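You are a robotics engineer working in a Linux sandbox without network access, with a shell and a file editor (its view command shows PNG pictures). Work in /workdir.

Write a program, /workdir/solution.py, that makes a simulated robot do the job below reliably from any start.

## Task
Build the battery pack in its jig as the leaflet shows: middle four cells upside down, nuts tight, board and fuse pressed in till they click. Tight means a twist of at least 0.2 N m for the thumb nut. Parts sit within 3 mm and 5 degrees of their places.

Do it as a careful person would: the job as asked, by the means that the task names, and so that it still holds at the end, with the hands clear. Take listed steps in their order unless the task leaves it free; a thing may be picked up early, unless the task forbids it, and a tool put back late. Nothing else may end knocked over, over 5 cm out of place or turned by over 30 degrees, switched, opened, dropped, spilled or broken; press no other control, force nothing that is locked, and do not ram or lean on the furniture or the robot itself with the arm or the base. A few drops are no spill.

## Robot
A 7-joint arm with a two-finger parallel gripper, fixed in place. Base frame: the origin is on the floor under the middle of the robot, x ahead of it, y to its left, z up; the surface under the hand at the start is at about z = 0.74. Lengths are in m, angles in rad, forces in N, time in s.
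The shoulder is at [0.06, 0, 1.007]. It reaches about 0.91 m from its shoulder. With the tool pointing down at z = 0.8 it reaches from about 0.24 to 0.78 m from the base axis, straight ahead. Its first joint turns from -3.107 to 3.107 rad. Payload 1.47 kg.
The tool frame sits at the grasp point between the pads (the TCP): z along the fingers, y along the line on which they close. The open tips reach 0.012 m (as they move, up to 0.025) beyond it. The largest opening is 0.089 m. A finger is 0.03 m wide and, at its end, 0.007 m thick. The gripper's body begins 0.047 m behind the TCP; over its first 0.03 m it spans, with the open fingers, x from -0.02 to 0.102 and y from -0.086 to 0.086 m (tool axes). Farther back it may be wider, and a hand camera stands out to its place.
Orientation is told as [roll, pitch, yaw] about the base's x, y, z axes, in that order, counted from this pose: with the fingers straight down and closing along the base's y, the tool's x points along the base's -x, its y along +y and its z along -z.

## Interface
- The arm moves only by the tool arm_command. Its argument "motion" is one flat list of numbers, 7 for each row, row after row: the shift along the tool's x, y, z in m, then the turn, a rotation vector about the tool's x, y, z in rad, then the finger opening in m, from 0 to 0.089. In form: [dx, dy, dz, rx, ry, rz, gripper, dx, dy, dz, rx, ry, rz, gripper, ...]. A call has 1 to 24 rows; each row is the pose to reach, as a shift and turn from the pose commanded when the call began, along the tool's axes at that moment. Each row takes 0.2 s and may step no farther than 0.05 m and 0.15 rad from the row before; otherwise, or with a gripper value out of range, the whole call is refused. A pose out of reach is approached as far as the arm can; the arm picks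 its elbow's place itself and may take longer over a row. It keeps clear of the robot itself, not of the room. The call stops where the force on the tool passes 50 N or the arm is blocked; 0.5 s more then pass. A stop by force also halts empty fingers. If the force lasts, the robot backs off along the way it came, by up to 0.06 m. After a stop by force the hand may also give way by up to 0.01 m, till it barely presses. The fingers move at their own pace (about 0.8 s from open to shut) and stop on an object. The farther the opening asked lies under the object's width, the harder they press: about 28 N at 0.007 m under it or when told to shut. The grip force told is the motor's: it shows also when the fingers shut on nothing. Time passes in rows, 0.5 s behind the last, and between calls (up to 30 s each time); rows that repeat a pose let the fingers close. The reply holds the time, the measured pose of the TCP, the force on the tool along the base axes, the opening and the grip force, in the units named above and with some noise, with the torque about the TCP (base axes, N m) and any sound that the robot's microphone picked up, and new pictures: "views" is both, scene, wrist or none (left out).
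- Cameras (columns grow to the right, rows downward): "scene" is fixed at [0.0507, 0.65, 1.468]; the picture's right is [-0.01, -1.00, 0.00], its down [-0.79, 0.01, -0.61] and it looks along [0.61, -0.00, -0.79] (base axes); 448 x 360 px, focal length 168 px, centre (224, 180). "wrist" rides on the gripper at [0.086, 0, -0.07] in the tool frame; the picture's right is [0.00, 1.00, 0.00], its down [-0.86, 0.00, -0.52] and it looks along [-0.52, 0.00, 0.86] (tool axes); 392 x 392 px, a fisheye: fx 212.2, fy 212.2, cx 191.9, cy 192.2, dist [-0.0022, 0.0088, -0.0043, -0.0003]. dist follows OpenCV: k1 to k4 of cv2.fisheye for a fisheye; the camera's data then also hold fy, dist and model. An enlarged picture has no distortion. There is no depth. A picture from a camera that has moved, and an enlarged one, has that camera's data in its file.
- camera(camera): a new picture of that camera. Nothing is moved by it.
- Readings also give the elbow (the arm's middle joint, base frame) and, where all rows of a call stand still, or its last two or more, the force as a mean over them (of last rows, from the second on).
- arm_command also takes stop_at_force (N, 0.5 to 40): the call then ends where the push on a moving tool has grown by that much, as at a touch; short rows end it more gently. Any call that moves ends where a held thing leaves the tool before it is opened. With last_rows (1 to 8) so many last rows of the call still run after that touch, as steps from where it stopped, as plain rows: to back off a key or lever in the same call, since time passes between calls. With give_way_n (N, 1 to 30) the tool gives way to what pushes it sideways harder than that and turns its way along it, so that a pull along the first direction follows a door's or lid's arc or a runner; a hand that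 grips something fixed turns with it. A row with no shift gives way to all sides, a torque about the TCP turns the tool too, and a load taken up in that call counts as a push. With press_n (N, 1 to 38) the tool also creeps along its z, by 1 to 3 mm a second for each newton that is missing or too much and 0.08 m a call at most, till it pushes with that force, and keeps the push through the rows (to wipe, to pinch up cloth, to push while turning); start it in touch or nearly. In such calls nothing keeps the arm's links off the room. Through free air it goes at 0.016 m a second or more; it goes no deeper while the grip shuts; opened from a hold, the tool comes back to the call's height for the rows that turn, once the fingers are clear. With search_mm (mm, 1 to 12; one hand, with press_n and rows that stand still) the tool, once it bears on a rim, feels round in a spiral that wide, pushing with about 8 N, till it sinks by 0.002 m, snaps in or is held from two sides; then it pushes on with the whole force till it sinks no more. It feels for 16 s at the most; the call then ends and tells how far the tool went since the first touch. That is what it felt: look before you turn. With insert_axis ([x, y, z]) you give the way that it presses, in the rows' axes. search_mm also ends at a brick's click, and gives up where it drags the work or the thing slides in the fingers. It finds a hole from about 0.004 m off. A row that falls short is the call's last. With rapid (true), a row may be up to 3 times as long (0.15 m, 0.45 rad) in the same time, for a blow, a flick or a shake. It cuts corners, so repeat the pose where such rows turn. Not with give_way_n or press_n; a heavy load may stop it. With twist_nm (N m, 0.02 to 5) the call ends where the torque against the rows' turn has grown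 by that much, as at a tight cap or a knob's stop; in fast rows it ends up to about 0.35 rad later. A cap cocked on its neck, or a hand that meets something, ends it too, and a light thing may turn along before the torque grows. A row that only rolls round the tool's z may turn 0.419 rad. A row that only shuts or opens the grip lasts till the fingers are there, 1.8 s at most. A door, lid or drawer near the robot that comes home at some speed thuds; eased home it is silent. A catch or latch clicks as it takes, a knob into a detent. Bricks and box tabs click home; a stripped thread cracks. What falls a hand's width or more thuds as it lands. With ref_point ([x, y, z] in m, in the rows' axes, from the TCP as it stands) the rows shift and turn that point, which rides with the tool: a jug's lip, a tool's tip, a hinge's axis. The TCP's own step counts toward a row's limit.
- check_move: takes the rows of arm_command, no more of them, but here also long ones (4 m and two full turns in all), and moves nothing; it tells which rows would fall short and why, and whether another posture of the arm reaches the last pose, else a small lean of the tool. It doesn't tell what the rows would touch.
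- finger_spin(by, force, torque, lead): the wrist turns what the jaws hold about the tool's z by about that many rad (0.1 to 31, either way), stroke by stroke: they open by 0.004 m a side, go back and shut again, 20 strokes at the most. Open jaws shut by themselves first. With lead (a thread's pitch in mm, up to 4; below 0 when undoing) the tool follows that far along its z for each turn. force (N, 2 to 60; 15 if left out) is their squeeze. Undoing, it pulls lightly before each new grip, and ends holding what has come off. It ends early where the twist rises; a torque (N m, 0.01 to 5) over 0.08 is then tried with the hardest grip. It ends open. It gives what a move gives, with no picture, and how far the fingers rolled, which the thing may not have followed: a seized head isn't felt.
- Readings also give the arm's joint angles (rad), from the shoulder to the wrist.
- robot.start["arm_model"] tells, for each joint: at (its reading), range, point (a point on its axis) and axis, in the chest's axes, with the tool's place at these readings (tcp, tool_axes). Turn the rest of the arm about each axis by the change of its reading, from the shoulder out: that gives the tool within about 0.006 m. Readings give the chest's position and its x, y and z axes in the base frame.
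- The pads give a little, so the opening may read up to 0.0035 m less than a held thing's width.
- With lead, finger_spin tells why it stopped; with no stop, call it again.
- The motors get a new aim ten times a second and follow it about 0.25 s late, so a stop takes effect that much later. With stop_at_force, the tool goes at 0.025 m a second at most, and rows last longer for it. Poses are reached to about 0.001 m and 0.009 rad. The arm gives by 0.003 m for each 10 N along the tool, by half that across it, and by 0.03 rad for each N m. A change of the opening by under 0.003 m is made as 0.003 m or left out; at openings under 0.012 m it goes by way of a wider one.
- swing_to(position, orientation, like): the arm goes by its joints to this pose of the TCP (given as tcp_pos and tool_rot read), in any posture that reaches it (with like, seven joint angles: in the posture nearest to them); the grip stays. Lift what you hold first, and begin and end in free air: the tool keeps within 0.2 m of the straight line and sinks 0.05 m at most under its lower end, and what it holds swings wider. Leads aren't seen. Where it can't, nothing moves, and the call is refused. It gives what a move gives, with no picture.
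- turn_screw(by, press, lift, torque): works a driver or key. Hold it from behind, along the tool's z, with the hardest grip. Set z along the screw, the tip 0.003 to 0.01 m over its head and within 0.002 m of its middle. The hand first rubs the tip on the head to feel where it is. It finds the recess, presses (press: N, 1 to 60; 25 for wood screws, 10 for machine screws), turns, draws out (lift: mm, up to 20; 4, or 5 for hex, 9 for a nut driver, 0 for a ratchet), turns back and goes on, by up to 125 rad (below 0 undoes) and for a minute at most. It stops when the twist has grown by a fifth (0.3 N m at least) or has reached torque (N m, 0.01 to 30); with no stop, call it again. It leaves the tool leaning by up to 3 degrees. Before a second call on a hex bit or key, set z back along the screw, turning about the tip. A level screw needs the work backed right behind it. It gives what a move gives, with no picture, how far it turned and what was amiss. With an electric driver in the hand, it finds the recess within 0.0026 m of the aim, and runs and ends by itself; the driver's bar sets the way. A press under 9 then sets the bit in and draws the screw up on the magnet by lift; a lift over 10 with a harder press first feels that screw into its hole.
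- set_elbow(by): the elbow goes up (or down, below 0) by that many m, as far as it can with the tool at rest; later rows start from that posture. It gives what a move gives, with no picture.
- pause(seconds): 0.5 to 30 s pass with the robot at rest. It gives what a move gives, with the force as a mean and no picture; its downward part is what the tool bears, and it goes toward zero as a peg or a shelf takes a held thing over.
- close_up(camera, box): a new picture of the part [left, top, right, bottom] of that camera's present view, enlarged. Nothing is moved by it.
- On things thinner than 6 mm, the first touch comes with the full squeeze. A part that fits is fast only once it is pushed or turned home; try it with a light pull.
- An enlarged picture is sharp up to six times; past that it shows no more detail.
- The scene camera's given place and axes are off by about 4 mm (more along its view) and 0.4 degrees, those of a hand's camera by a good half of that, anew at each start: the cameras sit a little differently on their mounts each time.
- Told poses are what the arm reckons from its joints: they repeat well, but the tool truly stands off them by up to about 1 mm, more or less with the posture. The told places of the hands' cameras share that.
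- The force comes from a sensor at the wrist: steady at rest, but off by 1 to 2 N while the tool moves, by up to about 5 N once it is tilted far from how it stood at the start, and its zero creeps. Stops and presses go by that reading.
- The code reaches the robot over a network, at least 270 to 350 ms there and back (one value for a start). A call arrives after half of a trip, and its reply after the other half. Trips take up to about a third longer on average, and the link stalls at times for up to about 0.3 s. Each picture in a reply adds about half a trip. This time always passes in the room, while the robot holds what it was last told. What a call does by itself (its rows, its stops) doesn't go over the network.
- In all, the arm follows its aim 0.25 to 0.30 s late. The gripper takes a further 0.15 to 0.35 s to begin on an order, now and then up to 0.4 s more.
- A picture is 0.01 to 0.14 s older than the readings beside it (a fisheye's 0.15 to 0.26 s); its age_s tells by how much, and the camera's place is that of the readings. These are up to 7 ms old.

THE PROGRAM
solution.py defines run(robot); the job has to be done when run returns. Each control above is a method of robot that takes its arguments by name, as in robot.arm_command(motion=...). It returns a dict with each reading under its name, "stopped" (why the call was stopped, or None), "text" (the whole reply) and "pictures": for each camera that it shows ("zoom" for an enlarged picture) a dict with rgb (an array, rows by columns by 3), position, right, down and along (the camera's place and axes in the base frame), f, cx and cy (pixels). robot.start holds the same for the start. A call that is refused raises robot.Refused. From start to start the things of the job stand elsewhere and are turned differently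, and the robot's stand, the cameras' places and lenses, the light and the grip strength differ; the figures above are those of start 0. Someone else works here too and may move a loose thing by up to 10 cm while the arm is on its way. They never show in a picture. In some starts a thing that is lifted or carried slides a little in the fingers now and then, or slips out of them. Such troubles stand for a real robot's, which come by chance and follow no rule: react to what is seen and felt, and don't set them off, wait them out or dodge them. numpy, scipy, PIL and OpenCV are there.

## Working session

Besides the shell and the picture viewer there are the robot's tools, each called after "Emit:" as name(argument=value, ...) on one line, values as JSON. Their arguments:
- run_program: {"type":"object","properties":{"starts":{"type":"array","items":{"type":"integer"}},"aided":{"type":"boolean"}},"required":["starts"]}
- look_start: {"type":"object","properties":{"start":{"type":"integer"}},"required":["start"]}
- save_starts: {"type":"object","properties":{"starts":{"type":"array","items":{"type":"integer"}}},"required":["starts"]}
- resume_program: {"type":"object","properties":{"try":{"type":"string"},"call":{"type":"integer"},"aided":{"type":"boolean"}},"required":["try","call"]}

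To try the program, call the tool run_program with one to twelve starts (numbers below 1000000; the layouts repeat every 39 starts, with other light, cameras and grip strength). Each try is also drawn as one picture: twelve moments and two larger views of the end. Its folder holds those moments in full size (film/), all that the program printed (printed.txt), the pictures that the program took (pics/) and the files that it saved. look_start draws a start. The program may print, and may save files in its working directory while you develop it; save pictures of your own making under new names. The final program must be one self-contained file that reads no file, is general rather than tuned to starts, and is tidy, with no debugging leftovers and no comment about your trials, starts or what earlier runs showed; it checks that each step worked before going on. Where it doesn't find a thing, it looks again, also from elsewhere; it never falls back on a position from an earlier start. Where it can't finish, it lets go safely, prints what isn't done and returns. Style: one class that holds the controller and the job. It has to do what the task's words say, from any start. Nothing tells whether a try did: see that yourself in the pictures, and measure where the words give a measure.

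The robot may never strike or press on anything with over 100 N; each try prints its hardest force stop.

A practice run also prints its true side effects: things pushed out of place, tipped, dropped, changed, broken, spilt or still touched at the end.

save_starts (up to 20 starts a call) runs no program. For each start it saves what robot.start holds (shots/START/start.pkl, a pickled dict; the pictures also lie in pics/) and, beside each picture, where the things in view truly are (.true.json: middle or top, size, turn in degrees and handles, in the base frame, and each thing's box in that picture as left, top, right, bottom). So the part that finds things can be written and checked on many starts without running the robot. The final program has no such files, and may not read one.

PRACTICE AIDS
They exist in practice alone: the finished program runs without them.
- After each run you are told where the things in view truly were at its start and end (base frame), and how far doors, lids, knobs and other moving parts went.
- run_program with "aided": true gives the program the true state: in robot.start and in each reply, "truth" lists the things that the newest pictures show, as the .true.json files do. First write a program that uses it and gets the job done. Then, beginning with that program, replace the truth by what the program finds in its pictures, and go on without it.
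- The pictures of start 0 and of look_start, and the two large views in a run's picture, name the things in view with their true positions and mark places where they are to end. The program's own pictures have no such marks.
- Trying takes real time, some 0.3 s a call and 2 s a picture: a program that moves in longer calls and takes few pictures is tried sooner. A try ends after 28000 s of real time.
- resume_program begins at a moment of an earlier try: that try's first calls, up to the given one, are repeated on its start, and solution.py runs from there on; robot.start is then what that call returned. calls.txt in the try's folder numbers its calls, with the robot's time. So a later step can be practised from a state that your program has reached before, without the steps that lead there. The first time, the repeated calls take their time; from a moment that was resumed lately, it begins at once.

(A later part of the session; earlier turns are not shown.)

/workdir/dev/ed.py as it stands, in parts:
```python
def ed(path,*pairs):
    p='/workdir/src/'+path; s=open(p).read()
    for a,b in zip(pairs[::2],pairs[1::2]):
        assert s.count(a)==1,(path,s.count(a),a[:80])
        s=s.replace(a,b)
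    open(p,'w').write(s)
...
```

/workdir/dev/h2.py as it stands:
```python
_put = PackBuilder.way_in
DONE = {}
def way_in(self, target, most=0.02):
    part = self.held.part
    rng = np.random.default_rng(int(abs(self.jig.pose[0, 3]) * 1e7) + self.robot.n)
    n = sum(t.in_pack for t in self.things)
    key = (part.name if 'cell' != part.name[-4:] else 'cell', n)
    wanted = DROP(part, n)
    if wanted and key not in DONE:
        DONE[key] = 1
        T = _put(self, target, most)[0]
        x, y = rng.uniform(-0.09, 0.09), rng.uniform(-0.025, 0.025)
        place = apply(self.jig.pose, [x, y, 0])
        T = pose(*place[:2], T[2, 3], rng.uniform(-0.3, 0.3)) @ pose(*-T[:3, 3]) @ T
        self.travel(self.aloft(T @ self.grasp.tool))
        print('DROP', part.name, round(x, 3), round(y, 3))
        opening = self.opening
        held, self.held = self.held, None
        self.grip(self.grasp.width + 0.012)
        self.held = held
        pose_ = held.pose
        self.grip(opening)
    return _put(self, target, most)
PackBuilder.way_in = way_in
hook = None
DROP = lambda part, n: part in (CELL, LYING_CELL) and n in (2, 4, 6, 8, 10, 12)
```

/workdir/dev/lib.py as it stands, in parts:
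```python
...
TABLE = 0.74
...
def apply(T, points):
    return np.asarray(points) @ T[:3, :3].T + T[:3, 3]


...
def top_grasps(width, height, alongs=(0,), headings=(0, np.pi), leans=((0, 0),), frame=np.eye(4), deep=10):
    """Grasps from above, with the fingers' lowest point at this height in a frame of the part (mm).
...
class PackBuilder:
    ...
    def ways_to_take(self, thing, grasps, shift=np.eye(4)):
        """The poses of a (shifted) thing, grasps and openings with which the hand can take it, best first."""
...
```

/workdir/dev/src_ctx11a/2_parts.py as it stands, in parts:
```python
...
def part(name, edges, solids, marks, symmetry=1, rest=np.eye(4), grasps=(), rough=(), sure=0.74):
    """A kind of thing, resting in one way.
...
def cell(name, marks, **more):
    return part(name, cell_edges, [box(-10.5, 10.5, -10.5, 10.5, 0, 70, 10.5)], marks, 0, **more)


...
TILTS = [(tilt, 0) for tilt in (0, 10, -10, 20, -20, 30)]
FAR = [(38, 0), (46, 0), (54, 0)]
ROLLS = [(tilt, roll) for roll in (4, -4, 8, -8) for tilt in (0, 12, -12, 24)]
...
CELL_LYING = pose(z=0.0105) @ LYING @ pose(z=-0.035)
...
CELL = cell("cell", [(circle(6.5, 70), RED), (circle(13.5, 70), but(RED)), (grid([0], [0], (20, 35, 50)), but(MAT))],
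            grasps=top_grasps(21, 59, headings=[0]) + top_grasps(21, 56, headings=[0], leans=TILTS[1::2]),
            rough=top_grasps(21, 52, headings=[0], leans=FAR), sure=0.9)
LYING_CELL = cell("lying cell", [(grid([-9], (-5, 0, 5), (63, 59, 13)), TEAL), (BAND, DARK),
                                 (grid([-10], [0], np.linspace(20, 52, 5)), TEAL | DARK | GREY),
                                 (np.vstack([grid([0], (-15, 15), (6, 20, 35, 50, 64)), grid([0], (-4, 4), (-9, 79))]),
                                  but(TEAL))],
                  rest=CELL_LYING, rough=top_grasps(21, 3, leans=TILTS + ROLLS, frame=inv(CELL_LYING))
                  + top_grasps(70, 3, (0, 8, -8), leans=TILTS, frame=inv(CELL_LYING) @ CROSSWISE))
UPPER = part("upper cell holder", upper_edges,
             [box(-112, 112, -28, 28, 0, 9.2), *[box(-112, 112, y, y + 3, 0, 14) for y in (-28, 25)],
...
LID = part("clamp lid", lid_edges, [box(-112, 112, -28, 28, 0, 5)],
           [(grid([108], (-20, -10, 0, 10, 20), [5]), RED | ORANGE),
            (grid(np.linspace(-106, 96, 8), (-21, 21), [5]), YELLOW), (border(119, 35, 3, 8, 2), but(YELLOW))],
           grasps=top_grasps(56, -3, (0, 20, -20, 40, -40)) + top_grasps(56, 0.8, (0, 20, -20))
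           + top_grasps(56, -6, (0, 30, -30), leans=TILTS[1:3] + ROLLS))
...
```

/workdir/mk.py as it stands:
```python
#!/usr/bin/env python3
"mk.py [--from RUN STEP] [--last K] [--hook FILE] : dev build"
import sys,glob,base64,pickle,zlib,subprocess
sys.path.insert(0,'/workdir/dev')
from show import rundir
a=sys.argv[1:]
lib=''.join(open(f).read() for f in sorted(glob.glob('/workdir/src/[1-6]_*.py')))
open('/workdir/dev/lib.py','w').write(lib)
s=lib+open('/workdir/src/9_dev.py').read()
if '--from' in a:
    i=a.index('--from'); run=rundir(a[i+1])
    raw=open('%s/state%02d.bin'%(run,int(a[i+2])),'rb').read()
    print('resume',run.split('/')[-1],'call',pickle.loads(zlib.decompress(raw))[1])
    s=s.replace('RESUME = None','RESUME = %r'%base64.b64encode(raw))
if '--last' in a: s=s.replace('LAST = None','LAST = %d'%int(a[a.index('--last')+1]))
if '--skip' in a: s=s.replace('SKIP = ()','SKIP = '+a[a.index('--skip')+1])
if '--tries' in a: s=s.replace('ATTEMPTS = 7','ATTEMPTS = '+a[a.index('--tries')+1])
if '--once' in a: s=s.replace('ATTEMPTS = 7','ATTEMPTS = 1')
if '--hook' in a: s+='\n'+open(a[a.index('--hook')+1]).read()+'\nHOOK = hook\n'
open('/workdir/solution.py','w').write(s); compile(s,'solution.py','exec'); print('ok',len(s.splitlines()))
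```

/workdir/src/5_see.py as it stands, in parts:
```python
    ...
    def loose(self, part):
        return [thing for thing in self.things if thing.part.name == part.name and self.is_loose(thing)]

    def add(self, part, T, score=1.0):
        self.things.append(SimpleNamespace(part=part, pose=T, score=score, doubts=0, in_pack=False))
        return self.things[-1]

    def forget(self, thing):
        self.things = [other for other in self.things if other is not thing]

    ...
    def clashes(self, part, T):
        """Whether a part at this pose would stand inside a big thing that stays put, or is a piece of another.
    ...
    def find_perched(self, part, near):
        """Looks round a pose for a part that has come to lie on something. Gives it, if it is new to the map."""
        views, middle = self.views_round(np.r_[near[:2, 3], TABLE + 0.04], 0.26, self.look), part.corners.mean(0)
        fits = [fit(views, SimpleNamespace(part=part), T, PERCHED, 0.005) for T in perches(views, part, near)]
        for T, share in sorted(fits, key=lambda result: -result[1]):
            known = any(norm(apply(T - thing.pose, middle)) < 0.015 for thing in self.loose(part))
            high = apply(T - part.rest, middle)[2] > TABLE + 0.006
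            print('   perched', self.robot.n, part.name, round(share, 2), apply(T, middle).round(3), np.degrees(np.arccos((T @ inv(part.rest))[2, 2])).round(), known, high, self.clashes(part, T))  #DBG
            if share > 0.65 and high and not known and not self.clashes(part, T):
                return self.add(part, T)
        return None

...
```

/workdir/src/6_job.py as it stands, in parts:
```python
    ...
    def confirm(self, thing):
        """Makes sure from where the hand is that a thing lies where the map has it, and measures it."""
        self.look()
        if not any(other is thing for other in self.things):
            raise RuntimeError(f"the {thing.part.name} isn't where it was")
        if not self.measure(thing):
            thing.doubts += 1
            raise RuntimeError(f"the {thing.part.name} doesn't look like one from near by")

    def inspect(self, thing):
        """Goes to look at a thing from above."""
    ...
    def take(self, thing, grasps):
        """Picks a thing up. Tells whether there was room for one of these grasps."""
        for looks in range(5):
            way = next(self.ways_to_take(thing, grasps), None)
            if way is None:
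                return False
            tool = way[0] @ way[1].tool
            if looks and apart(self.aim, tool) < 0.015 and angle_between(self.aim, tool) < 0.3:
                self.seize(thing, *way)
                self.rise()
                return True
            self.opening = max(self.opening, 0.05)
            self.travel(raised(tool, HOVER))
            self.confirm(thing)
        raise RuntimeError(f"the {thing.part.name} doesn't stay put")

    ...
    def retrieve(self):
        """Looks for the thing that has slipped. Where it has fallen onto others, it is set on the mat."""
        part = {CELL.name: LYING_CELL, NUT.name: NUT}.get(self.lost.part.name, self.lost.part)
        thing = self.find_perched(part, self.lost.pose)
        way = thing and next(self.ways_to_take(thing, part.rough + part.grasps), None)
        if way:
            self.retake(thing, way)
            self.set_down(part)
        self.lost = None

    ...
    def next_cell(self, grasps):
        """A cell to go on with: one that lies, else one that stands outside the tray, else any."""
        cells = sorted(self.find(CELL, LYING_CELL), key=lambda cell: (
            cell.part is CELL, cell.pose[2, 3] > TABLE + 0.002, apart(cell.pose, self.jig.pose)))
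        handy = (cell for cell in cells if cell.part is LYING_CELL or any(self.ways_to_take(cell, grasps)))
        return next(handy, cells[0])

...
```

```bash
cd /workdir; cat src/3_vision.py
```

```text
# ---------------------------------------------------------------- pictures

MAT_COLOUR = np.array([76, 130, 102]) / 255
PLAN_REACH = 0.42
PERCHED = [0.005, 0.005, 0.005, 0.1, 0.1, 0.1]


def camera_pose(picture):
    T = np.eye(4)
    T[:3, :3] = Rotation.from_matrix(np.c_[picture["right"], picture["down"], picture["along"]]).as_matrix()
    T[:3, 3] = picture["position"]
    return T


def make_view(picture, camera):
    return SimpleNamespace(image=picture["rgb"].astype(np.float32) / 255, camera=camera, blockers=[],
                           f=np.array([picture["f"], picture.get("fy", picture["f"])]),
                           centre=np.array([picture["cx"], picture["cy"]]) - 0.5,
                           dist=picture["dist"] if picture.get("model") == "fisheye" else None)


def bent(dist, angle):
    return np.polyval([*dist[::-1], 1], angle ** 2)


def project(view, points):
    p = (points - view.camera[:3, 3]) @ view.camera[:3, :3]
    if view.dist is None:
        return view.centre + view.f * p[..., :2] / np.maximum(p[..., 2:], 1e-6)
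    radius = norm(p[..., :2], axis=-1, keepdims=True) + 1e-12
    angle = np.arctan2(radius, p[..., 2:])
    return view.centre + view.f * p[..., :2] / radius * angle * bent(view.dist, np.minimum(angle, 1.3))


def rays(view, pixels):
    """Unit rays through these pixels, in the camera's axes."""
    xy = (pixels - view.centre) / view.f
    radius = norm(xy, axis=-1, keepdims=True) + 1e-12
    angle = np.arctan(radius) if view.dist is None else radius / bent(view.dist, radius / bent(view.dist, radius))
    return np.concatenate([xy / radius * np.sin(angle), np.cos(angle)], -1)


def in_picture(view, points):
    pixels = project(view, points)
    inside = (pixels > 4).all(-1) & (pixels < np.array(view.image.shape[1::-1]) - 5).all(-1)
    return inside if view.dist is None else inside & (norm(pixels - view.centre, axis=-1) < 1.0 * view.f[0])


def in_sight(view, points, owner=None):
    """Which points are in the picture and hidden by nothing that is known, but for their owner."""
    seen = in_picture(view, points)
    for thing, T, solids in view.blockers:
        if thing is not owner or thing is None:
            back = inv(T)
            eye, local = apply(back, view.camera[:3, 3]), apply(back, points)
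            for solid in solids:
                seen &= ~hides(solid, eye, local)
    return seen


def steep(view, points, slope):
    """Which points lie no farther aside of the camera than this many times their depth under it."""
    way = points - view.camera[:3, 3]
    return norm(way[:, :2], axis=1) < -way[:, 2] * slope


def colours_of(image):
    """The colour class of each pixel, with the green mat as the standard for cast and exposure."""
    r, g, b = np.moveaxis(image, -1, 0)
    green = (g > 1.3 * r) & (g > 1.08 * b) & (g > 0.2)
    if green.sum() > 2000:
        image = image * (MAT_COLOUR / np.median(image[green], 0)).astype(np.float32)
    hue, strength, value = np.moveaxis(cv2.cvtColor(image, cv2.COLOR_RGB2HSV), -1, 0)
    classes = np.array([RED, ORANGE, YELLOW, OTHER, MAT, TEAL, BLUE, OTHER, RED], np.uint16)
    colours = classes[np.digitize(hue, [11, 36, 70, 115, 170, 203, 250, 330])]
    colours[strength < 0.23] = GREY
    colours[(value < 0.2) | ((value < 0.38) & (strength < 0.3))] = DARK
    return colours


def shows(view, points, colours):
    """The share of these points that show one of these colours."""
    pixels = project(view, points)[None].astype(np.float32)
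    return (cv2.remap(colours_of(view.image), pixels, None, cv2.INTER_NEAREST) & colours > 0).mean()


def plan_of(view, hidden):
    """The picture's colours laid out on the table's plane, a mm to a pixel; 0 where nothing shows."""
    steps = np.arange(-PLAN_REACH, PLAN_REACH, MM)
    x, y = np.meshgrid(steps + view.camera[0, 3], steps + view.camera[1, 3], indexing="ij")
    pixels = project(view, np.stack([x, y, np.full_like(x, TABLE)], -1)).astype(np.float32)
    shown = cv2.remap((~hidden).astype(np.uint8), pixels, None, cv2.INTER_NEAREST) > 0
    image = cv2.remap(cv2.GaussianBlur(view.image, (0, 0), 0.5), pixels, None, cv2.INTER_LINEAR)
    colours = colours_of(image * shown[..., None]) * shown
    colours[[0, -1]] = colours[:, [0, -1]] = 0
    return colours


def on_plan(view, places, heights):
    """The plan's colours for points at these places (x + iy) and heights."""
    eye, last = view.camera[:3, 3], len(view.plan) - 1
    scale = (eye[2] - TABLE) / np.maximum(eye[2] - heights, 0.01) / MM
    at = (places - eye[0] - 1j * eye[1]) * scale + (PLAN_REACH / MM + 0.5) * (1 + 1j)
    return view.plan[np.clip(at.real, 0, last).astype(int), np.clip(at.imag, 0, last).astype(int)]


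def match(view, points, colours, spots, yaws):
    """The share of these marks that show their colours, for each spot and yaw."""
    places = (points[:, 0] + 1j * points[:, 1]) * np.exp(1j * yaws)[:, None] + spots @ [[1], [1j]]
    shown = on_plan(view, places, points[:, 2])
    return ((shown & colours) > 0).sum(1) / np.maximum((shown > 0).sum(1), 0.75 * len(points))


def candidates(view, part, height, least):
    """Poses, best first, at which the marks of a part resting at this height agree with the view."""
    rest, symmetry = raised(part.rest, height), part.symmetry if upright(part.rest) else 1
    marks = [(apply(rest, points), colours) for points, colours in part.marks]
    (anchor, *_), colour = marks[0]
    size = max(norm(points[:, :2], axis=1).max() for points, _ in marks)
    stride = int(np.clip(size / 0.012, 2, 6))
    area = (view.plan & colour > 0).astype(np.uint8)
    if size > 0.03:
        area -= cv2.erode(area, np.ones((19, 19), np.uint8))
    eye = view.camera[:3, 3]
    seeds = np.argwhere(area[::stride, ::stride]) * stride * MM - PLAN_REACH
    seeds = seeds * (eye[2] - anchor[2]) / (eye[2] - TABLE) + eye[:2]
    count = int(np.clip(size / 0.0012, 24, 120)) // symmetry if symmetry else 1
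    yaws = np.repeat(turns(count) / max(symmetry, 1), len(seeds))
    arm = (anchor[0] + 1j * anchor[1]) * np.exp(1j * yaws)
    spots, score = np.tile(seeds, (count, 1)) - np.c_[arm.real, arm.imag], np.ones(len(yaws))
    for group in marks:
        score = score * match(view, *group, spots, yaws)
        spots, yaws, score = spots[score > least], yaws[score > least], score[score > least]
    found = []
    while len(score) and len(found) < 20:
        best = score.argmax()
        near = norm(spots - spots[best], axis=1) < max(0.5 * size, 0.012)
        turn = wrap((yaws - yaws[best]) * symmetry) / max(symmetry, 1)
        alike = near & (score > 0.85 * score[best]) & (np.abs(turn) < 0.4)
        found.append((score[best], pose(*spots[alike].mean(0), 0, yaws[best] + turn[alike].mean()) @ rest))
        spots, yaws, score = spots[~near], yaws[~near], score[~near]
    return found


def agreement(views, part, poses):
    """How well a part's marks show their colours in all the views, for each of these poses."""
    score = np.clip(poses[:, 2, :3] @ part.rest[2, :3], 0, 1)
    for view, (points, colours) in product(views, part.marks):
        x, y, z = np.moveaxis(poses[:, :3, :3] @ points.T + poses[:, :3, 3:], 1, 0)
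        score = score * (0.1 + 0.9 * (on_plan(view, x + 1j * y, z) & colours > 0).mean(1))
    return score


def perches(views, part, near):
    """The poses, high up or leaning and near a given one, at which a part agrees best with these views."""
    starts = [(score, T) for view, height in product(views, np.arange(0.01, 0.11, 0.015))
              for score, T in candidates(view, part, TABLE + height, 0.15)[:5] if apart(T, near) < 0.2]
    random, middle, found = np.random.default_rng(0), pose(*part.corners.mean(0)), []
    steps = [np.array([middle @ twist(step) @ inv(middle) for step in random.normal(0, size, (60, 6)) * PERCHED])
             for size in np.geomspace(2, 0.15, 14)]
    for _, T in sorted(starts, key=lambda start: -start[0])[:30]:
        poses = T[None]
        for step in steps:
            poses = np.vstack([poses, *(poses[:, None] @ step)])
            poses = poses[np.argsort(-agreement(views, part, poses))[:5]]
        found.append(poses[0])
    return sorted(found, key=lambda T: -agreement(views, part, T[None])[0])[:8]


def trace(view, thing, T, reach):
    """Seeks a thing's edges in a view, within reach (m) of where the pose T puts them.

    Gives the edge points that are in sight, for each the normal (camera axes) of the plane of sight
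    through the edge that was found, and whether one was found.
    """
    eye = view.camera[:3, 3]
    rows = np.vstack(thing.part.edges(apply(inv(T), eye) / MM))
    rows = rows[in_sight(view, apply(T, rows[:, :3]), thing)]
    if not len(rows):
        return rows[:, :3], rows[:, :3], np.zeros(0, bool)
    points = apply(T, rows[:, :3])
    pixels = project(view, points)
    along = project(view, points + 1e-4 * rows[:, 3:6] @ T[:3, :3].T) - pixels
    along /= norm(along, axis=1, keepdims=True) + 1e-12
    across = along[:, ::-1] * [1, -1]
    outward = project(view, points + 1e-4 * rows[:, 6:9] @ T[:3, :3].T) - pixels
    across *= np.where((outward * across).sum(1, keepdims=True) < 0, -1, 1)
    reach = max(1.5, reach * view.f[0] / norm(points - eye, axis=1).mean())
    offsets = np.arange(-reach - 1.5, reach + 1.6, 0.5)
    at = pixels[:, None] + offsets[:, None] * across[:, None]
    profile = sum(cv2.remap(view.image, (at + k * along[:, None]).astype(np.float32), None, cv2.INTER_CUBIC)
                  for k in (-1, 0, 1)) / 3
    step, offsets = profile[:, :-4] - profile[:, 4:], offsets[3:-3]
    step = np.where(rows[:, 9:].any(1)[:, None], (step * rows[:, None, 9:]).sum(2), norm(step, axis=2) / 1.7)
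    before, here, after = step[:, :-2], step[:, 1:-1], step[:, 2:]
    peaks = here * (here >= before) * (here > after)
    best = np.arange(len(rows)), (peaks * np.exp(-0.5 * (offsets / reach) ** 2)).argmax(1)
    bend = np.minimum(before[best] - 2 * here[best] + after[best], -1e-6)
    hit = pixels + (offsets[best[1]] + np.clip((before[best] - after[best]) / bend, -1, 1) / 4)[:, None] * across
    normals = np.cross(rays(view, hit - along), rays(view, hit + along))
    return rows[:, :3], normals / (norm(normals, axis=1, keepdims=True) + 1e-12), peaks[best] > 0.035


def misses(view, T, points, normals):
    """By how many pixels points miss their planes of sight, and how a twist of the base frame about
    its origin changes that."""
    points, normals = apply(T, points), normals @ view.camera[:3, :3].T
    way = points - view.camera[:3, 3]
    scale = view.f[0] / norm(way, axis=1)
    return (way * normals).sum(1) * scale, points, normals * scale[:, None]


def slopes(frame, points, normals):
    """The change of the misses with a twist of the points in this frame."""
    return np.c_[normals @ frame[:3, :3], np.cross(points - frame[:3, 3], normals) @ frame[:3, :3]]


def weights(view, miss, found, points, reach):
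    width = np.maximum(0.6, 0.35 * reach * view.f[0] / norm(points - view.camera[:3, 3], axis=1))
    return found / (1 + (miss / width) ** 2) ** 2 / width ** 2


def fit(views, thing, T, slack, reach=0.004, frame=None):
    """Fits a thing's edges to views, from the pose T on. Gives the pose and the share of edges met.

    slack tells how far it may shift and turn on each axis of the frame (else: level, at the thing).
    """
    frame = pose(*T[:3, 3]) if frame is None else frame
    stiffness, change = 1 / np.maximum(slack, 1e-7) ** 2, np.zeros(6)
    start = inv(frame) @ T
    for reach in np.geomspace(reach, 0.0005, 4):
        traces = [trace(view, thing, T, reach) for view in views]
        for _ in range(4):
            normal, pull, met = np.diag(stiffness), -stiffness * change, []
            for view, (local, normals, found) in zip(views, traces):
                miss, points, normals = misses(view, T, local, normals)
                J = slopes(frame @ pose(*change[:3]), points, normals)
                w = weights(view, miss, found, points, reach) * min(1, 12 / max(len(miss), 1))
                normal, pull = normal + J.T @ (J * w[:, None]), pull - J.T @ (w * miss)
                met += list(found & (np.abs(miss) < 0.6 + view.f[0] / 1000))
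            change = change + np.linalg.solve(normal, pull)
            T = frame @ twist(change) @ start
    return T, sum(met) / max(len(met), 15)


def best_fit(view, thing, guesses, slack, reach):
    return max((fit([view], thing, guess, slack, reach) for guess in guesses), key=lambda result: result[1])


def nut_guesses(view, T):
    """Poses on its hub, head and edge at which a nut would show about where it does at the pose T."""
    seen, floor = apply(T, [0, 0, 0.0095]), apply(T, NUT.corners)[:, 2].min()
    way, guesses = view.camera[:3, 3] - seen, []
    for rest, yaws in ((NUT.rest, [0]), (ON_HEAD, [0]), (ON_EDGE, turns(12))):
        place = seen + way / way[2] * (floor + apply(rest, [0, 0, 0.0095])[2] - seen[2])
        guesses += [pose(*(place + shift)[:2], floor, yaw) @ rest
                    for yaw, shift in product(yaws, [np.zeros(3), *circle(4.5, 0, 6 if len(yaws) == 1 else 3)])]
    return guesses


def patch_planes(view, colours, near):
    """Outward normals of planes of sight that touch the patch of these colours next to a point."""
    mask = cv2.morphologyEx((colours_of(view.image) & colours > 0).astype(np.uint8), cv2.MORPH_OPEN, np.ones((5, 5)))
    _, labels, stats, middles = cv2.connectedComponentsWithStats(mask)
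    merit = stats[1:, cv2.CC_STAT_AREA] / (norm(middles[1:] - project(view, near), axis=1) + 40) ** 2
    if not len(merit):
        return np.zeros((0, 3))
    pixels, outs = np.argwhere(labels == merit.argmax() + 1)[:, ::-1], circle(1 / MM, 0, 24)[:, :2]
    rim, along = pixels[(pixels @ outs.T).argmax(0)], outs[:, ::-1] * [1, -1]
    normals = np.cross(rays(view, rim - along), rays(view, rim + along))
    return normals / norm(normals, axis=1, keepdims=True) @ view.camera[:3, :3].T


def fit_block(views, half, colours, near):
    """The pose of a block, with these half sizes, that fills its patches in the views, and its miss (m)."""
    normals = [patch_planes(view, colours, near) for view in views]
    if min(map(len, normals)) == 0:
        return pose(*near), np.inf
    offsets = np.concatenate([n @ view.camera[:3, 3] for n, view in zip(normals, views)])
    normals, attitudes = np.vstack(normals), Rotation.random(20000, random_state=0).as_matrix()
    offsets = offsets - np.abs(normals @ attitudes) @ half
    middles = offsets @ np.linalg.pinv(normals).T
    miss = np.abs(middles @ normals.T - offsets).mean(1)
    T = pose(*middles[miss.argmin()])
    T[:3, :3] = attitudes[miss.argmin()]
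    return T, miss.min()


def fit_mount(views, jig):
    """Fits the jig's pose and the error of the camera's mount to views from several sides.

    Each view also gets a small error of its own, as the arm doesn't stand quite where it reckons.
    """
    told, T, error = [view.camera for view in views], jig.pose, np.zeros((len(views) + 1, 6))
    slack = np.r_[[0.01] * 3, 1e-7, 1e-7, 0.05, [0.002] * 3, [0.004] * 3,
                  np.tile([0.0002] * 3 + [0.0003] * 3, len(views))]
    guesses = [pose(*shift) @ T for shift in grid((-7, 0, 7), (-7, 0, 7), [0])]
    apparent = [best_fit(view, jig, guesses, [0.005, 0.005, 0.005, 0.005, 0.005, 0.05], 0.005)[0] for view in views]
    traces = [trace(view, jig, seen, 0.001) for view, seen in zip(views, apparent)]
    for reach in (0.02, 0.002, 0.001, 0.0006, 0.0005):
        for _ in range(4):
            normal, pull, met = np.diag(1 / slack ** 2), -np.r_[np.zeros(6), error.ravel()] / slack ** 2, []
            for k, (view, (local, normals, found)) in enumerate(zip(views, traces)):
                miss, points, normals = misses(view, T, local, normals)
                J = np.zeros((len(miss), len(slack)))
                J[:, :6] = slopes(T, points, normals)
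                J[:, 6:12] = J[:, 12 + 6 * k:18 + 6 * k] = -slopes(view.camera, points, normals)
                w = weights(view, miss, found, points, reach)
                normal, pull = normal + J.T @ (J * w[:, None]), pull - J.T @ (w * miss)
                met += list(found & (np.abs(miss) < 1))
            change = np.linalg.solve(normal, pull)
            T, error = T @ twist(change[:6]), error + change[6:].reshape(-1, 6)
            for view, camera, own in zip(views, told, error[1:]):
                view.camera = camera @ twist(error[0] + own)
        traces = [trace(view, jig, T, min(reach, 0.001)) for view in views]
    print('mount', (error[0] * 1000).round(2), 'own', np.abs(error[1:] * 1000).max(0).round(2))  #DBG
    return T, twist(error[0]), np.mean(met)
```

```bash
cd /workdir; cp -r src dev/src_ctx12a; cat > dev/e.py <<'E'
from ed import *
ed('2_parts.py',
"""rest=CELL_LYING, rough=top_grasps(21, 3, leans=TILTS + ROLLS, frame=inv(CELL_LYING))
""","""rest=CELL_LYING,
                  rough=top_grasps(21, 3, (0, 20, -20), leans=TILTS + ROLLS + FAR, frame=inv(CELL_LYING))
""")
ed('5_see.py',
'''        """Looks round a pose for a part that has come to lie on something. Gives it, if it is new to the map."""
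''','''        """Looks round a pose for a part that has come to lie on something, and gives it if there is one."""
''',
"""            known = any(norm(apply(T - thing.pose, middle)) < 0.015 for thing in self.loose(part))
            high = apply(T - part.rest, middle)[2] > TABLE + 0.006
""","""            high = apply(T - part.rest, middle)[2] > TABLE + 0.006 + 0.018 * (part is LID)
""",
""".round(), known, high,""",""".round(), high,""",
"""            if share > 0.65 and high and not known and not self.clashes(part, T):
                return self.add(part, T)
""","""            if share > 0.65 and high and not self.clashes(part, T):
                for thing in self.loose(part):
                    if norm(apply(T - thing.pose, middle)) < 0.02:
                        self.forget(thing)
                return self.add(part, T)
""")
ed('6_job.py',
"""            thing.doubts += 1
            raise RuntimeError(f"the {thing.part.name} doesn't look like one from near by")
""","""            thing.doubts += 1
            self.lost = thing
            raise RuntimeError(f"the {thing.part.name} doesn't look like one from near by")
""",
"""        if way is None:
            raise RuntimeError(f"there is no room to take the {thing.part.name}")
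        tool, shift = way
""","""        if way is None:
            thing.doubts = max(thing.doubts, 1)
            raise RuntimeError(f"there is no room to take the {thing.part.name}")
        tool, shift = way
""",
'''"""Looks for the thing that has slipped. Where it has fallen onto others, it is set on the mat."""''',
'''"""Looks for the thing that has slipped or looks odd. Where it has fallen onto others, it is set on the mat."""''',
"""        handy = (cell for cell in cells if cell.part is LYING_CELL or any(self.ways_to_take(cell, grasps)))
""","""        handy = (cell for cell in cells if cell.part is cells[0].part
                 and any(self.ways_to_take(cell, grasps if cell.part is CELL else cell.part.rough)))
""")
E
cd dev; cat ed.py; python3 e.py; cd ..; ./build.sh lib; grep -n "doubts" src/*.py | cut -c1-150
```

```text
def ed(path,*pairs):
    p='/workdir/src/'+path; s=open(p).read()
    for a,b in zip(pairs[::2],pairs[1::2]):
        assert s.count(a)==1,(path,s.count(a),a[:80])
        s=s.replace(a,b)
    open(p,'w').write(s)
def rep(path,start,end,new):
    "replace from start up to (not including) end"
    p='/workdir/src/'+path; s=open(p).read()
    assert s.count(start)==1,(path,s.count(start),start)
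    a=s.index(start); b=s.index(end,a+1) if end else len(s)
    open(p,'w').write(s[:a]+new+s[b:])
2191 solution.py
src/5_see.py:73:        self.things.append(SimpleNamespace(part=part, pose=T, score=score, doubts=0, in_pack=False))
src/5_see.py:103:        for thing in sorted(self.loose(part), key=lambda thing: (thing.doubts, -thing.score))[1:]:
src/5_see.py:209:            fuse.doubts += 1
src/6_job.py:8:            known.sort(key=lambda thing: thing.doubts)
src/6_job.py:9:            if known and known[0].doubts <= search + 1:
src/6_job.py:10:                return [thing for thing in known if thing.doubts == known[0].doubts]
src/6_job.py:22:            thing.doubts += 1
src/6_job.py:98:                    thing.part, thing.pose, thing.doubts = part, T, 0
src/6_job.py:155:            thing.doubts = max(thing.doubts, 1)
src/6_job.py:226:        for thing in sorted(self.things, key=lambda thing: thing.doubts):
src/6_job.py:228:            if (self.is_loose(thing) and thing.part not in (*FIXED, carrier.part) and thing.doubts < 2
src/6_job.py:415:            if cramped and not thing.doubts and self.take(thing, thing.part.grasps + thing.part.rough):
src/6_job.py:527:            if fuse.part is FUSE and not fuse.doubts and fuse.pose[2, 3] < TABLE + 0.006:
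src/9_dev.py:104:        b.things = [SimpleNamespace(**{'doubts': 0, **t, 'part': PARTS[t['part']]}) for t in st['things']]
```

```bash
cd /workdir; ./mk.py --last 12 --hook dev/h2.py
```

```text
ok 2197
```

Emit:
run_program(starts=[120,125,130,133], aided=true)

```text
start 120: the program ran to its end; ended at 1165 s after 643 calls; force stops 0; side effects: cp cell8 on the floor; picture: runs/041_start120/film.png
truly, at the start (base frame, m): round cell middle [0.16, 0.615, 0.779], turned -133.0 degrees; round cell middle [0.179, 0.577, 0.779], turned -86.0 degrees; round cell middle [0.199, 0.54, 0.779], turned -39.0 degrees; round cell middle [0.218, 0.502, 0.779], turned -132.0 degrees; round cell middle [0.198, 0.634, 0.779], turned -85.0 degrees; round cell middle [0.217, 0.596, 0.779], turned -38.0 degrees; round cell middle [0.236, 0.559, 0.779], turned -131.0 degrees; round cell middle [0.255, 0.522, 0.779], turned -84.0 degrees; round cell middle [0.235, 0.653, 0.779], turned -37.0 degrees; round cell middle [0.254, 0.616, 0.779], turned -130.0 degrees; round cell middle [0.273, 0.578, 0.779], turned -83.0 degrees; round cell middle [0.362, 0.525, 0.775], turned 51.0 degrees; upper cell holder middle [0.577, 0.045, 0.747], turned -58.0 degrees; long copper strip middle [0.317, 0.363, 0.75], turned -52.0 degrees; short copper strip middle [0.638, 0.287, 0.75], turned -106.0 degrees; clamp lid middle [0.618, 0.171, 0.76], turned -53.0 degrees
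truly, at the end (base frame, m): round cell middle [0.467, 0.365, 0.789], turned -153.0 degrees; round cell middle [0.449, 0.382, 0.789], turned -124.0 degrees; round cell middle [0.432, 0.4, 0.789], turned 33.0 degrees; round cell middle [0.414, 0.418, 0.789], turned 108.0 degrees; round cell middle [0.411, 0.438, 0.809], turned -3.0 degrees; round cell middle [0.19, 0.017, 0.056], turned 104.0 degrees; round cell middle [0.516, 0.327, 0.809], turned -111.0 degrees; round cell middle [0.444, 0.194, 0.011], turned 107.0 degrees; round cell middle [0.485, 0.382, 0.789], turned -63.0 degrees; round cell middle [0.467, 0.4, 0.789], turned 86.0 degrees; round cell middle [0.449, 0.418, 0.789], turned -78.0 degrees; round cell middle [0.432, 0.435, 0.789], turned 12.0 degrees; upper cell holder middle [0.577, 0.045, 0.747], turned -58.0 degrees; long copper strip middle [0.317, 0.363, 0.75], turned -52.0 degrees; short copper strip middle [0.638, 0.287, 0.75], turned -106.0 degrees; clamp lid middle [0.618, 0.171, 0.76], turned -53.0 degrees
[51] DROP cell -0.039 -0.009
[53] cell 2: the cell slipped out of the fingers
[113] DROP cell 0.074 -0.004
[115] cell 4: the cell slipped out of the fingers
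[207] DROP lying cell 0.085 -0.012
[209] cell 6: the lying cell slipped out of the fingers
[225] cell 6: the fingers met something on their way down to the cell
[330] DROP lying cell -0.08 0.004
[332] cell 8: the lying cell slipped out of the fingers
[412] cell 9: no cell is to be seen
[450] cell 9: no cell is to be seen
[488] cell 9: no cell is to be seen
[526] cell 9: no cell is to be seen
[564] cell 9: no cell is to be seen
[602] cell 9: no cell is to be seen
[640] cell 9: no cell is to be seen
[642] == end call 642 t 1164.4 cpu 171

start 125: the program ran to its end; ended at 935 s after 500 calls; force stops 0; side effects: none; picture: runs/041_start125/film.png
truly, at the start (base frame, m): round cell middle [0.147, 0.641, 0.779], turned -137.0 degrees; round cell middle [0.163, 0.602, 0.779], turned -90.0 degrees; round cell middle [0.18, 0.563, 0.779], turned -43.0 degrees; round cell middle [0.196, 0.524, 0.779], turned -136.0 degrees; round cell middle [0.186, 0.657, 0.779], turned -89.0 degrees; round cell middle [0.202, 0.618, 0.779], turned -42.0 degrees; round cell middle [0.218, 0.579, 0.779], turned -135.0 degrees; round cell middle [0.235, 0.54, 0.779], turned -88.0 degrees; round cell middle [0.225, 0.673, 0.779], turned -41.0 degrees; round cell middle [0.241, 0.634, 0.779], turned -134.0 degrees; round cell middle [0.257, 0.595, 0.779], turned -87.0 degrees; round cell middle [0.273, 0.557, 0.779], turned -40.0 degrees; upper cell holder middle [0.428, 0.116, 0.747], turned -45.0 degrees; long copper strip middle [0.055, 0.664, 0.75], turned -124.0 degrees; short copper strip middle [0.423, 0.463, 0.75], turned -122.0 degrees; clamp lid middle [0.573, 0.12, 0.76], turned -49.0 degrees
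truly, at the end (base frame, m): round cell middle [0.147, 0.641, 0.779], turned -137.0 degrees; round cell middle [0.163, 0.602, 0.779], turned -90.0 degrees; round cell middle [0.417, 0.366, 0.809], turned -100.0 degrees; round cell middle [0.343, 0.418, 0.789], turned -18.0 degrees; round cell middle [0.186, 0.657, 0.779], turned -89.0 degrees; round cell middle [0.24, 0.3, 0.75], turned 60.0 degrees; round cell middle [0.396, 0.4, 0.789], turned 102.0 degrees; round cell middle [0.361, 0.4, 0.789], turned -138.0 degrees; round cell middle [0.225, 0.673, 0.779], turned -41.0 degrees; round cell middle [0.379, 0.382, 0.789], turned 23.0 degrees; round cell middle [0.379, 0.417, 0.789], turned -60.0 degrees; round cell middle [0.361, 0.435, 0.789], turned -89.0 degrees; upper cell holder middle [0.428, 0.116, 0.747], turned -45.0 degrees; long copper strip middle [0.055, 0.664, 0.75], turned -124.0 degrees; short copper strip middle [0.423, 0.463, 0.75], turned -122.0 degrees; clamp lid middle [0.573, 0.12, 0.76], turned -49.0 degrees
[52] DROP cell 0.02 -0.003
[54] cell 2: the cell slipped out of the fingers
[108] DROP cell 0.039 -0.017
[110] cell 4: the cell slipped out of the fingers
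[227] DROP lying cell 0.026 0.003
[229] cell 6: the lying cell slipped out of the fingers
[304] cell 7: the arm didn't get where it should: None
[329] cell 7: the arm didn't get where it should: None
[354] cell 7: the arm didn't get where it should: None
[384] cell 7: the arm didn't get where it should: None
[411] cell 7: the arm didn't get where it should: None
[456] cell 7: the arm didn't get where it should: None
[481] cell 7: the arm didn't get where it should: None
[495] == end call 495 t 934.5 cpu 77

start 130: the program ran to its end; ended at 1087 s after 544 calls; force stops 0; side effects: none; picture: runs/041_start130/film.png
truly, at the start (base frame, m): round cell middle [0.154, 0.683, 0.779], turned -123.0 degrees; round cell middle [0.179, 0.649, 0.779], turned -76.0 degrees; round cell middle [0.205, 0.615, 0.779], turned -29.0 degrees; round cell middle [0.23, 0.582, 0.779], turned -122.0 degrees; round cell middle [0.188, 0.708, 0.779], turned -75.0 degrees; round cell middle [0.213, 0.674, 0.779], turned -28.0 degrees; round cell middle [0.238, 0.641, 0.779], turned -121.0 degrees; round cell middle [0.263, 0.607, 0.779], turned -74.0 degrees; round cell middle [0.222, 0.733, 0.779], turned -27.0 degrees; round cell middle [0.247, 0.699, 0.779], turned -120.0 degrees; round cell middle [0.272, 0.666, 0.779], turned -73.0 degrees; round cell middle [0.297, 0.632, 0.779], turned -26.0 degrees; upper cell holder middle [0.744, -0.006, 0.747], turned -132.0 degrees; long copper strip middle [0.333, 0.366, 0.75], turned 72.0 degrees; short copper strip middle [0.493, 0.467, 0.75], turned 90.0 degrees; clamp lid middle [0.642, 0.244, 0.76], turned -40.0 degrees
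truly, at the end (base frame, m): round cell middle [0.431, 0.399, 0.789], turned -74.0 degrees; round cell middle [0.413, 0.417, 0.789], turned -11.0 degrees; round cell middle [0.396, 0.434, 0.789], turned -5.0 degrees; round cell middle [0.378, 0.452, 0.789], turned -49.0 degrees; round cell middle [0.448, 0.417, 0.789], turned 15.0 degrees; round cell middle [0.431, 0.434, 0.789], turned -16.0 degrees; round cell middle [0.413, 0.453, 0.789], turned -125.0 degrees; round cell middle [0.395, 0.47, 0.789], turned 45.0 degrees; round cell middle [0.412, 0.45, 0.859], turned -101.0 degrees; round cell middle [0.513, 0.394, 0.773], turned -121.0 degrees; round cell middle [0.466, 0.399, 0.789], turned -49.0 degrees; round cell middle [0.564, 0.502, 0.75], turned 51.0 degrees; upper cell holder middle [0.744, -0.006, 0.747], turned -132.0 degrees; long copper strip middle [0.333, 0.366, 0.75], turned 72.0 degrees; short copper strip middle [0.4, 0.261, 0.75], turned 90.0 degrees; clamp lid middle [0.642, 0.244, 0.76], turned -40.0 degrees
[75] DROP cell 0.02 0.004
[77] cell 2: the cell slipped out of the fingers
[131] DROP cell 0.045 -0.021
[133] cell 4: the cell slipped out of the fingers
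[145] cell 4: there is no room to take the lying cell
[233] DROP lying cell 0.061 0.003
[235] cell 6: the lying cell slipped out of the fingers
[247] cell 6: the cell doesn't look like one from near by
[260] cell 6: the cell doesn't look like one from near by
[373] DROP lying cell -0.039 0.007
[375] cell 8: the lying cell slipped out of the fingers
[387] cell 8: there is no room to take the lying cell
[394] cell 8: the cell doesn't look like one from near by
[465] cell 9: the lying cell doesn't look like one from near by
[497] cell 10: there is no room to take the lying cell
[504] cell 10: there is no room to take the lying cell
[511] cell 10: there is no room to take the lying cell
[517] cell 10: there is no room to take the lying cell
[523] cell 10: there is no room to take the lying cell
[529] cell 10: there is no room to take the lying cell
[535] cell 10: there is no room to take the lying cell
[538] == end call 538 t 1085.7 cpu 145

start 133: the program ran to its end; ended at 1153 s after 841 calls; force stops 0; side effects: none; picture: runs/041_start133/film.png
truly, at the start (base frame, m): round cell middle [0.135, 0.652, 0.779], turned -125.0 degrees; round cell middle [0.159, 0.617, 0.779], turned -78.0 degrees; round cell middle [0.183, 0.583, 0.779], turned -31.0 degrees; round cell middle [0.208, 0.549, 0.779], turned -124.0 degrees; round cell middle [0.169, 0.676, 0.779], turned -77.0 degrees; round cell middle [0.193, 0.642, 0.779], turned -30.0 degrees; round cell middle [0.218, 0.607, 0.779], turned -123.0 degrees; round cell middle [0.242, 0.573, 0.779], turned -76.0 degrees; round cell middle [0.296, 0.785, 0.775], turned -61.0 degrees; round cell middle [0.228, 0.666, 0.779], turned -122.0 degrees; round cell middle [0.252, 0.631, 0.779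], turned -75.0 degrees; round cell middle [0.276, 0.597, 0.779], turned -28.0 degrees; upper cell holder middle [0.51, 0.092, 0.747], turned -50.0 degrees; long copper strip middle [0.323, 0.406, 0.75], turned 140.0 degrees; short copper strip middle [0.349, 0.253, 0.75], turned 81.0 degrees; clamp lid middle [0.552, 0.184, 0.76], turned -45.0 degrees
truly, at the end (base frame, m): round cell middle [0.135, 0.652, 0.779], turned -125.0 degrees; round cell middle [0.159, 0.617, 0.779], turned -78.0 degrees; round cell middle [0.183, 0.583, 0.779], turned -31.0 degrees; round cell middle [0.397, 0.435, 0.789], turned -102.0 degrees; round cell middle [0.169, 0.676, 0.779], turned -77.0 degrees; round cell middle [0.193, 0.642, 0.779], turned -30.0 degrees; round cell middle [0.218, 0.607, 0.779], turned -123.0 degrees; round cell middle [0.414, 0.452, 0.789], turned 133.0 degrees; round cell middle [0.397, 0.47, 0.789], turned -90.0 degrees; round cell middle [0.228, 0.666, 0.779], turned -122.0 degrees; round cell middle [0.3, 0.36, 0.775], turned -163.0 degrees; round cell middle [0.379, 0.453, 0.789], turned -19.0 degrees; upper cell holder middle [0.51, 0.092, 0.747], turned -50.0 degrees; long copper strip middle [0.04, 0.58, 0.75], turned 150.0 degrees; short copper strip middle [0.349, 0.253, 0.75], turned 81.0 degrees; clamp lid middle [0.552, 0.184, 0.76], turned -45.0 degrees
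[69] DROP cell 0.048 -0.005
[71] cell 2: the cell slipped out of the fingers
[145] DROP cell -0.039 -0.02
[147] cell 4: the cell slipped out of the fingers
[261] cell 4: the cell doesn't go in
[372] cell 4: the cell doesn't go in
[488] cell 4: the cell doesn't go in
[596] cell 4: the cell doesn't go in
[710] cell 4: the cell doesn't go in
[828] cell 4: the cell doesn't go in
[841] == end call 841 t 1152.7 cpu 50
```

```bash
cd /workdir; cat dev/slips.py; python3 dev/slips.py | cut -c1-190 | tail -50
```

```text
import glob,re,os,pickle,ast,sys
import numpy as np
n_runs=0
for d in sorted(glob.glob('/workdir/runs/0*_start*')):
    if int(d.split('/')[-1][:3])<int(sys.argv[1]) or not os.path.exists(d+'/dbg.txt'): continue
    txt=open(d+'/dbg.txt').read(); 
    if '== step 0 ' not in txt: continue
    n_runs+=1
    log={}
    for l in open(d+'/log.txt'):
        m=re.match(r'(\d+) (\w+) ',l)
        if m: log[int(m[1])]=l
    pr=open(d+'/printed.txt').read()
    for m in re.finditer(r'\[(\d+)\] (.*?): the (.*?) slipped',pr):
        n=int(m[1])
        k=next((k for k in (n-1,n) if 'left the tool' in log.get(k,'')),n)
        l=log[k]; pos=re.search(r"'tcp_pos': (\[.*?\])",l)[1]
        print(d.split('/')[-1],n,m[2][:10].ljust(10),m[3][:12].ljust(12),l.split()[1][:5],'prev',log[k-1].split()[1][:5],pos,'END' if '== step 21' in txt else 'stop')
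print(n_runs,'runs')
  File "/workdir/dev/slips.py", line 5, in <module>
    if int(d.split('/')[-1][:3])<int(sys.argv[1]) or not os.path.exists(d+'/dbg.txt'): continue
                                     ~~~~~~~~^^^
IndexError: list index out of range
```

```bash
cd /workdir; python3 dev/slips.py 0 | grep -v "^0\(39\|4[01]\)" | cut -c1-190 | tail -50
```

```text
027_start1 547 circuit bo circuit boar arm_c prev arm_c [0.7815, 0.1167, 0.7976] END
027_start13 261 cell 9     cell         arm_c prev arm_c [0.1792, 0.6487, 0.8538] END
027_start13 511 circuit bo circuit boar arm_c prev arm_c [0.7801, 0.4213, 0.9097] END
027_start14 578 fuse       fuse         arm_c prev arm_c [0.2621, 0.32, 0.8852] END
027_start16 32 cell 1     cell         arm_c prev arm_c [0.2943, 0.7817, 0.8502] END
028_start39 266 cell 9     cell         arm_c prev arm_c [0.1761, 0.6397, 0.859] END
028_start40 278 cell 10    cell         arm_c prev arm_c [0.1995, 0.4956, 0.8608] END
028_start41 282 cell 9     cell         arm_c prev arm_c [0.1591, 0.5884, 0.8539] stop
028_start42 31 cell 1     cell         arm_c prev arm_c [0.3616, 0.5254, 0.9593] stop
028_start42 450 first nut  thumb nut    arm_c prev arm_c [0.2676, 0.3097, 0.7942] stop
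028_start47 149 cell 6     cell         arm_c prev arm_c [0.1951, 0.5597, 0.845] stop
028_start47 440 first nut  thumb nut    arm_c prev arm_c [0.1858, 0.4223, 0.8879] stop
028_start47 476 second nut thumb nut    swing prev arm_c [0.4593, 0.3198, 0.905] stop
028_start49 331 cell 12    cell         arm_c prev arm_c [0.2052, 0.6033, 0.8538] END
028_start49 423 short stri short copper arm_c prev arm_c [0.4213, 0.2606, 0.7965] END
028_start49 629 fuse       fuse         arm_c prev arm_c [0.421, 0.3207, 0.7913] END
028_start51 431 lid        clamp lid    arm_c prev arm_c [0.5966, 0.1413, 0.8972] END
028_start51 553 circuit bo circuit boar arm_c prev arm_c [0.7671, 0.2747, 0.9085] END
028_start51 632 fuse       fuse         arm_c prev arm_c [0.3792, 0.2803, 0.7735] END
028_start52 364 long strip long copper  arm_c prev arm_c [0.3332, 0.3662, 0.797] END
028_start52 477 second nut thumb nut    arm_c prev arm_c [0.3392, 0.3194, 0.9037] END
028_start54 108 cell 5     cell         arm_c prev arm_c [0.2722, 0.5612, 0.9463] END
028_start54 136 cell 5     lying cell   arm_c prev arm_c [0.4613, 0.1459, 0.7941] END
032_start41 173 cell 6     cell         arm_c prev arm_c [0.2071, 0.5518, 0.846] END
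032_start41 284 cell 8     cell         arm_c prev arm_c [0.2081, 0.61, 0.8466] END
032_start41 373 cell 11    cell         arm_c prev arm_c [0.1291, 0.6169, 0.8528] END
032_start57 280 cell 10    cell         arm_c prev arm_c [0.1033, 0.5355, 0.8534] END
032_start57 462 second nut thumb nut    arm_c prev arm_c [0.0605, 0.445, 0.9049] END
032_start91 176 cell 6     cell         arm_c prev arm_c [0.1855, 0.4205, 0.7863] END
034_start79 147 cell 6     cell         swing prev arm_c [0.2849, 0.24, 0.9038] END
034_start79 177 cell 7     cell         arm_c prev arm_c [0.2161, 0.4516, 0.9489] END
034_start80 33 cell 1     cell         arm_c prev arm_c [0.2185, 0.7304, 0.8548] END
034_start80 138 cell 5     cell         arm_c prev arm_c [0.2353, 0.5894, 0.845] END
034_start83 191 cell 7     cell         arm_c prev arm_c [0.1123, 0.5322, 0.8452] END
034_start86 314 cell 12    cell         arm_c prev arm_c [0.1472, 0.6402, 0.8541] stop
034_start86 458 second nut thumb nut    arm_c prev arm_c [0.1865, 0.4197, 0.9048] stop
034_start87 449 second nut thumb nut    arm_c prev arm_c [0.142, 0.419, 0.9032] END
034_start94 197 cell 6     lying cell   swing prev arm_c [0.3563, 0.3522, 0.9293] END
036_start119 62 cell 2     cell         arm_c prev arm_c [0.247, 0.5536, 0.853] stop
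038_start124 153 cell 6     cell         arm_c prev arm_c [0.3195, 0.2539, 0.8272] END
038_start124 282 cell 10    cell         arm_c prev arm_c [0.0871, 0.5509, 0.8541] END
038_start126 338 upper cell upper cell h arm_c prev arm_c [0.4998, 0.0692, 0.8988] END
038_start126 370 long strip long copper  arm_c prev arm_c [0.3691, 0.2602, 0.9069] END
038_start128 339 upper cell upper cell h swing prev arm_c [0.598, -0.2363, 0.9004] stop
038_start129 55 cell 1     cell         arm_c prev arm_c [0.3187, 0.5697, 0.8531] END
038_start129 66 cell 1     cell         arm_c prev arm_c [0.3183, 0.5689, 0.9569] END
038_start129 295 cell 8     lying cell   arm_c prev arm_c [0.1611, 0.4055, 0.8806] END
038_start131 164 cell 6     lying cell   arm_c prev arm_c [0.3122, 0.2355, 0.7941] END
038_start131 329 cell 11    cell         arm_c prev arm_c [0.0937, 0.6484, 0.8538] END
91 runs
```

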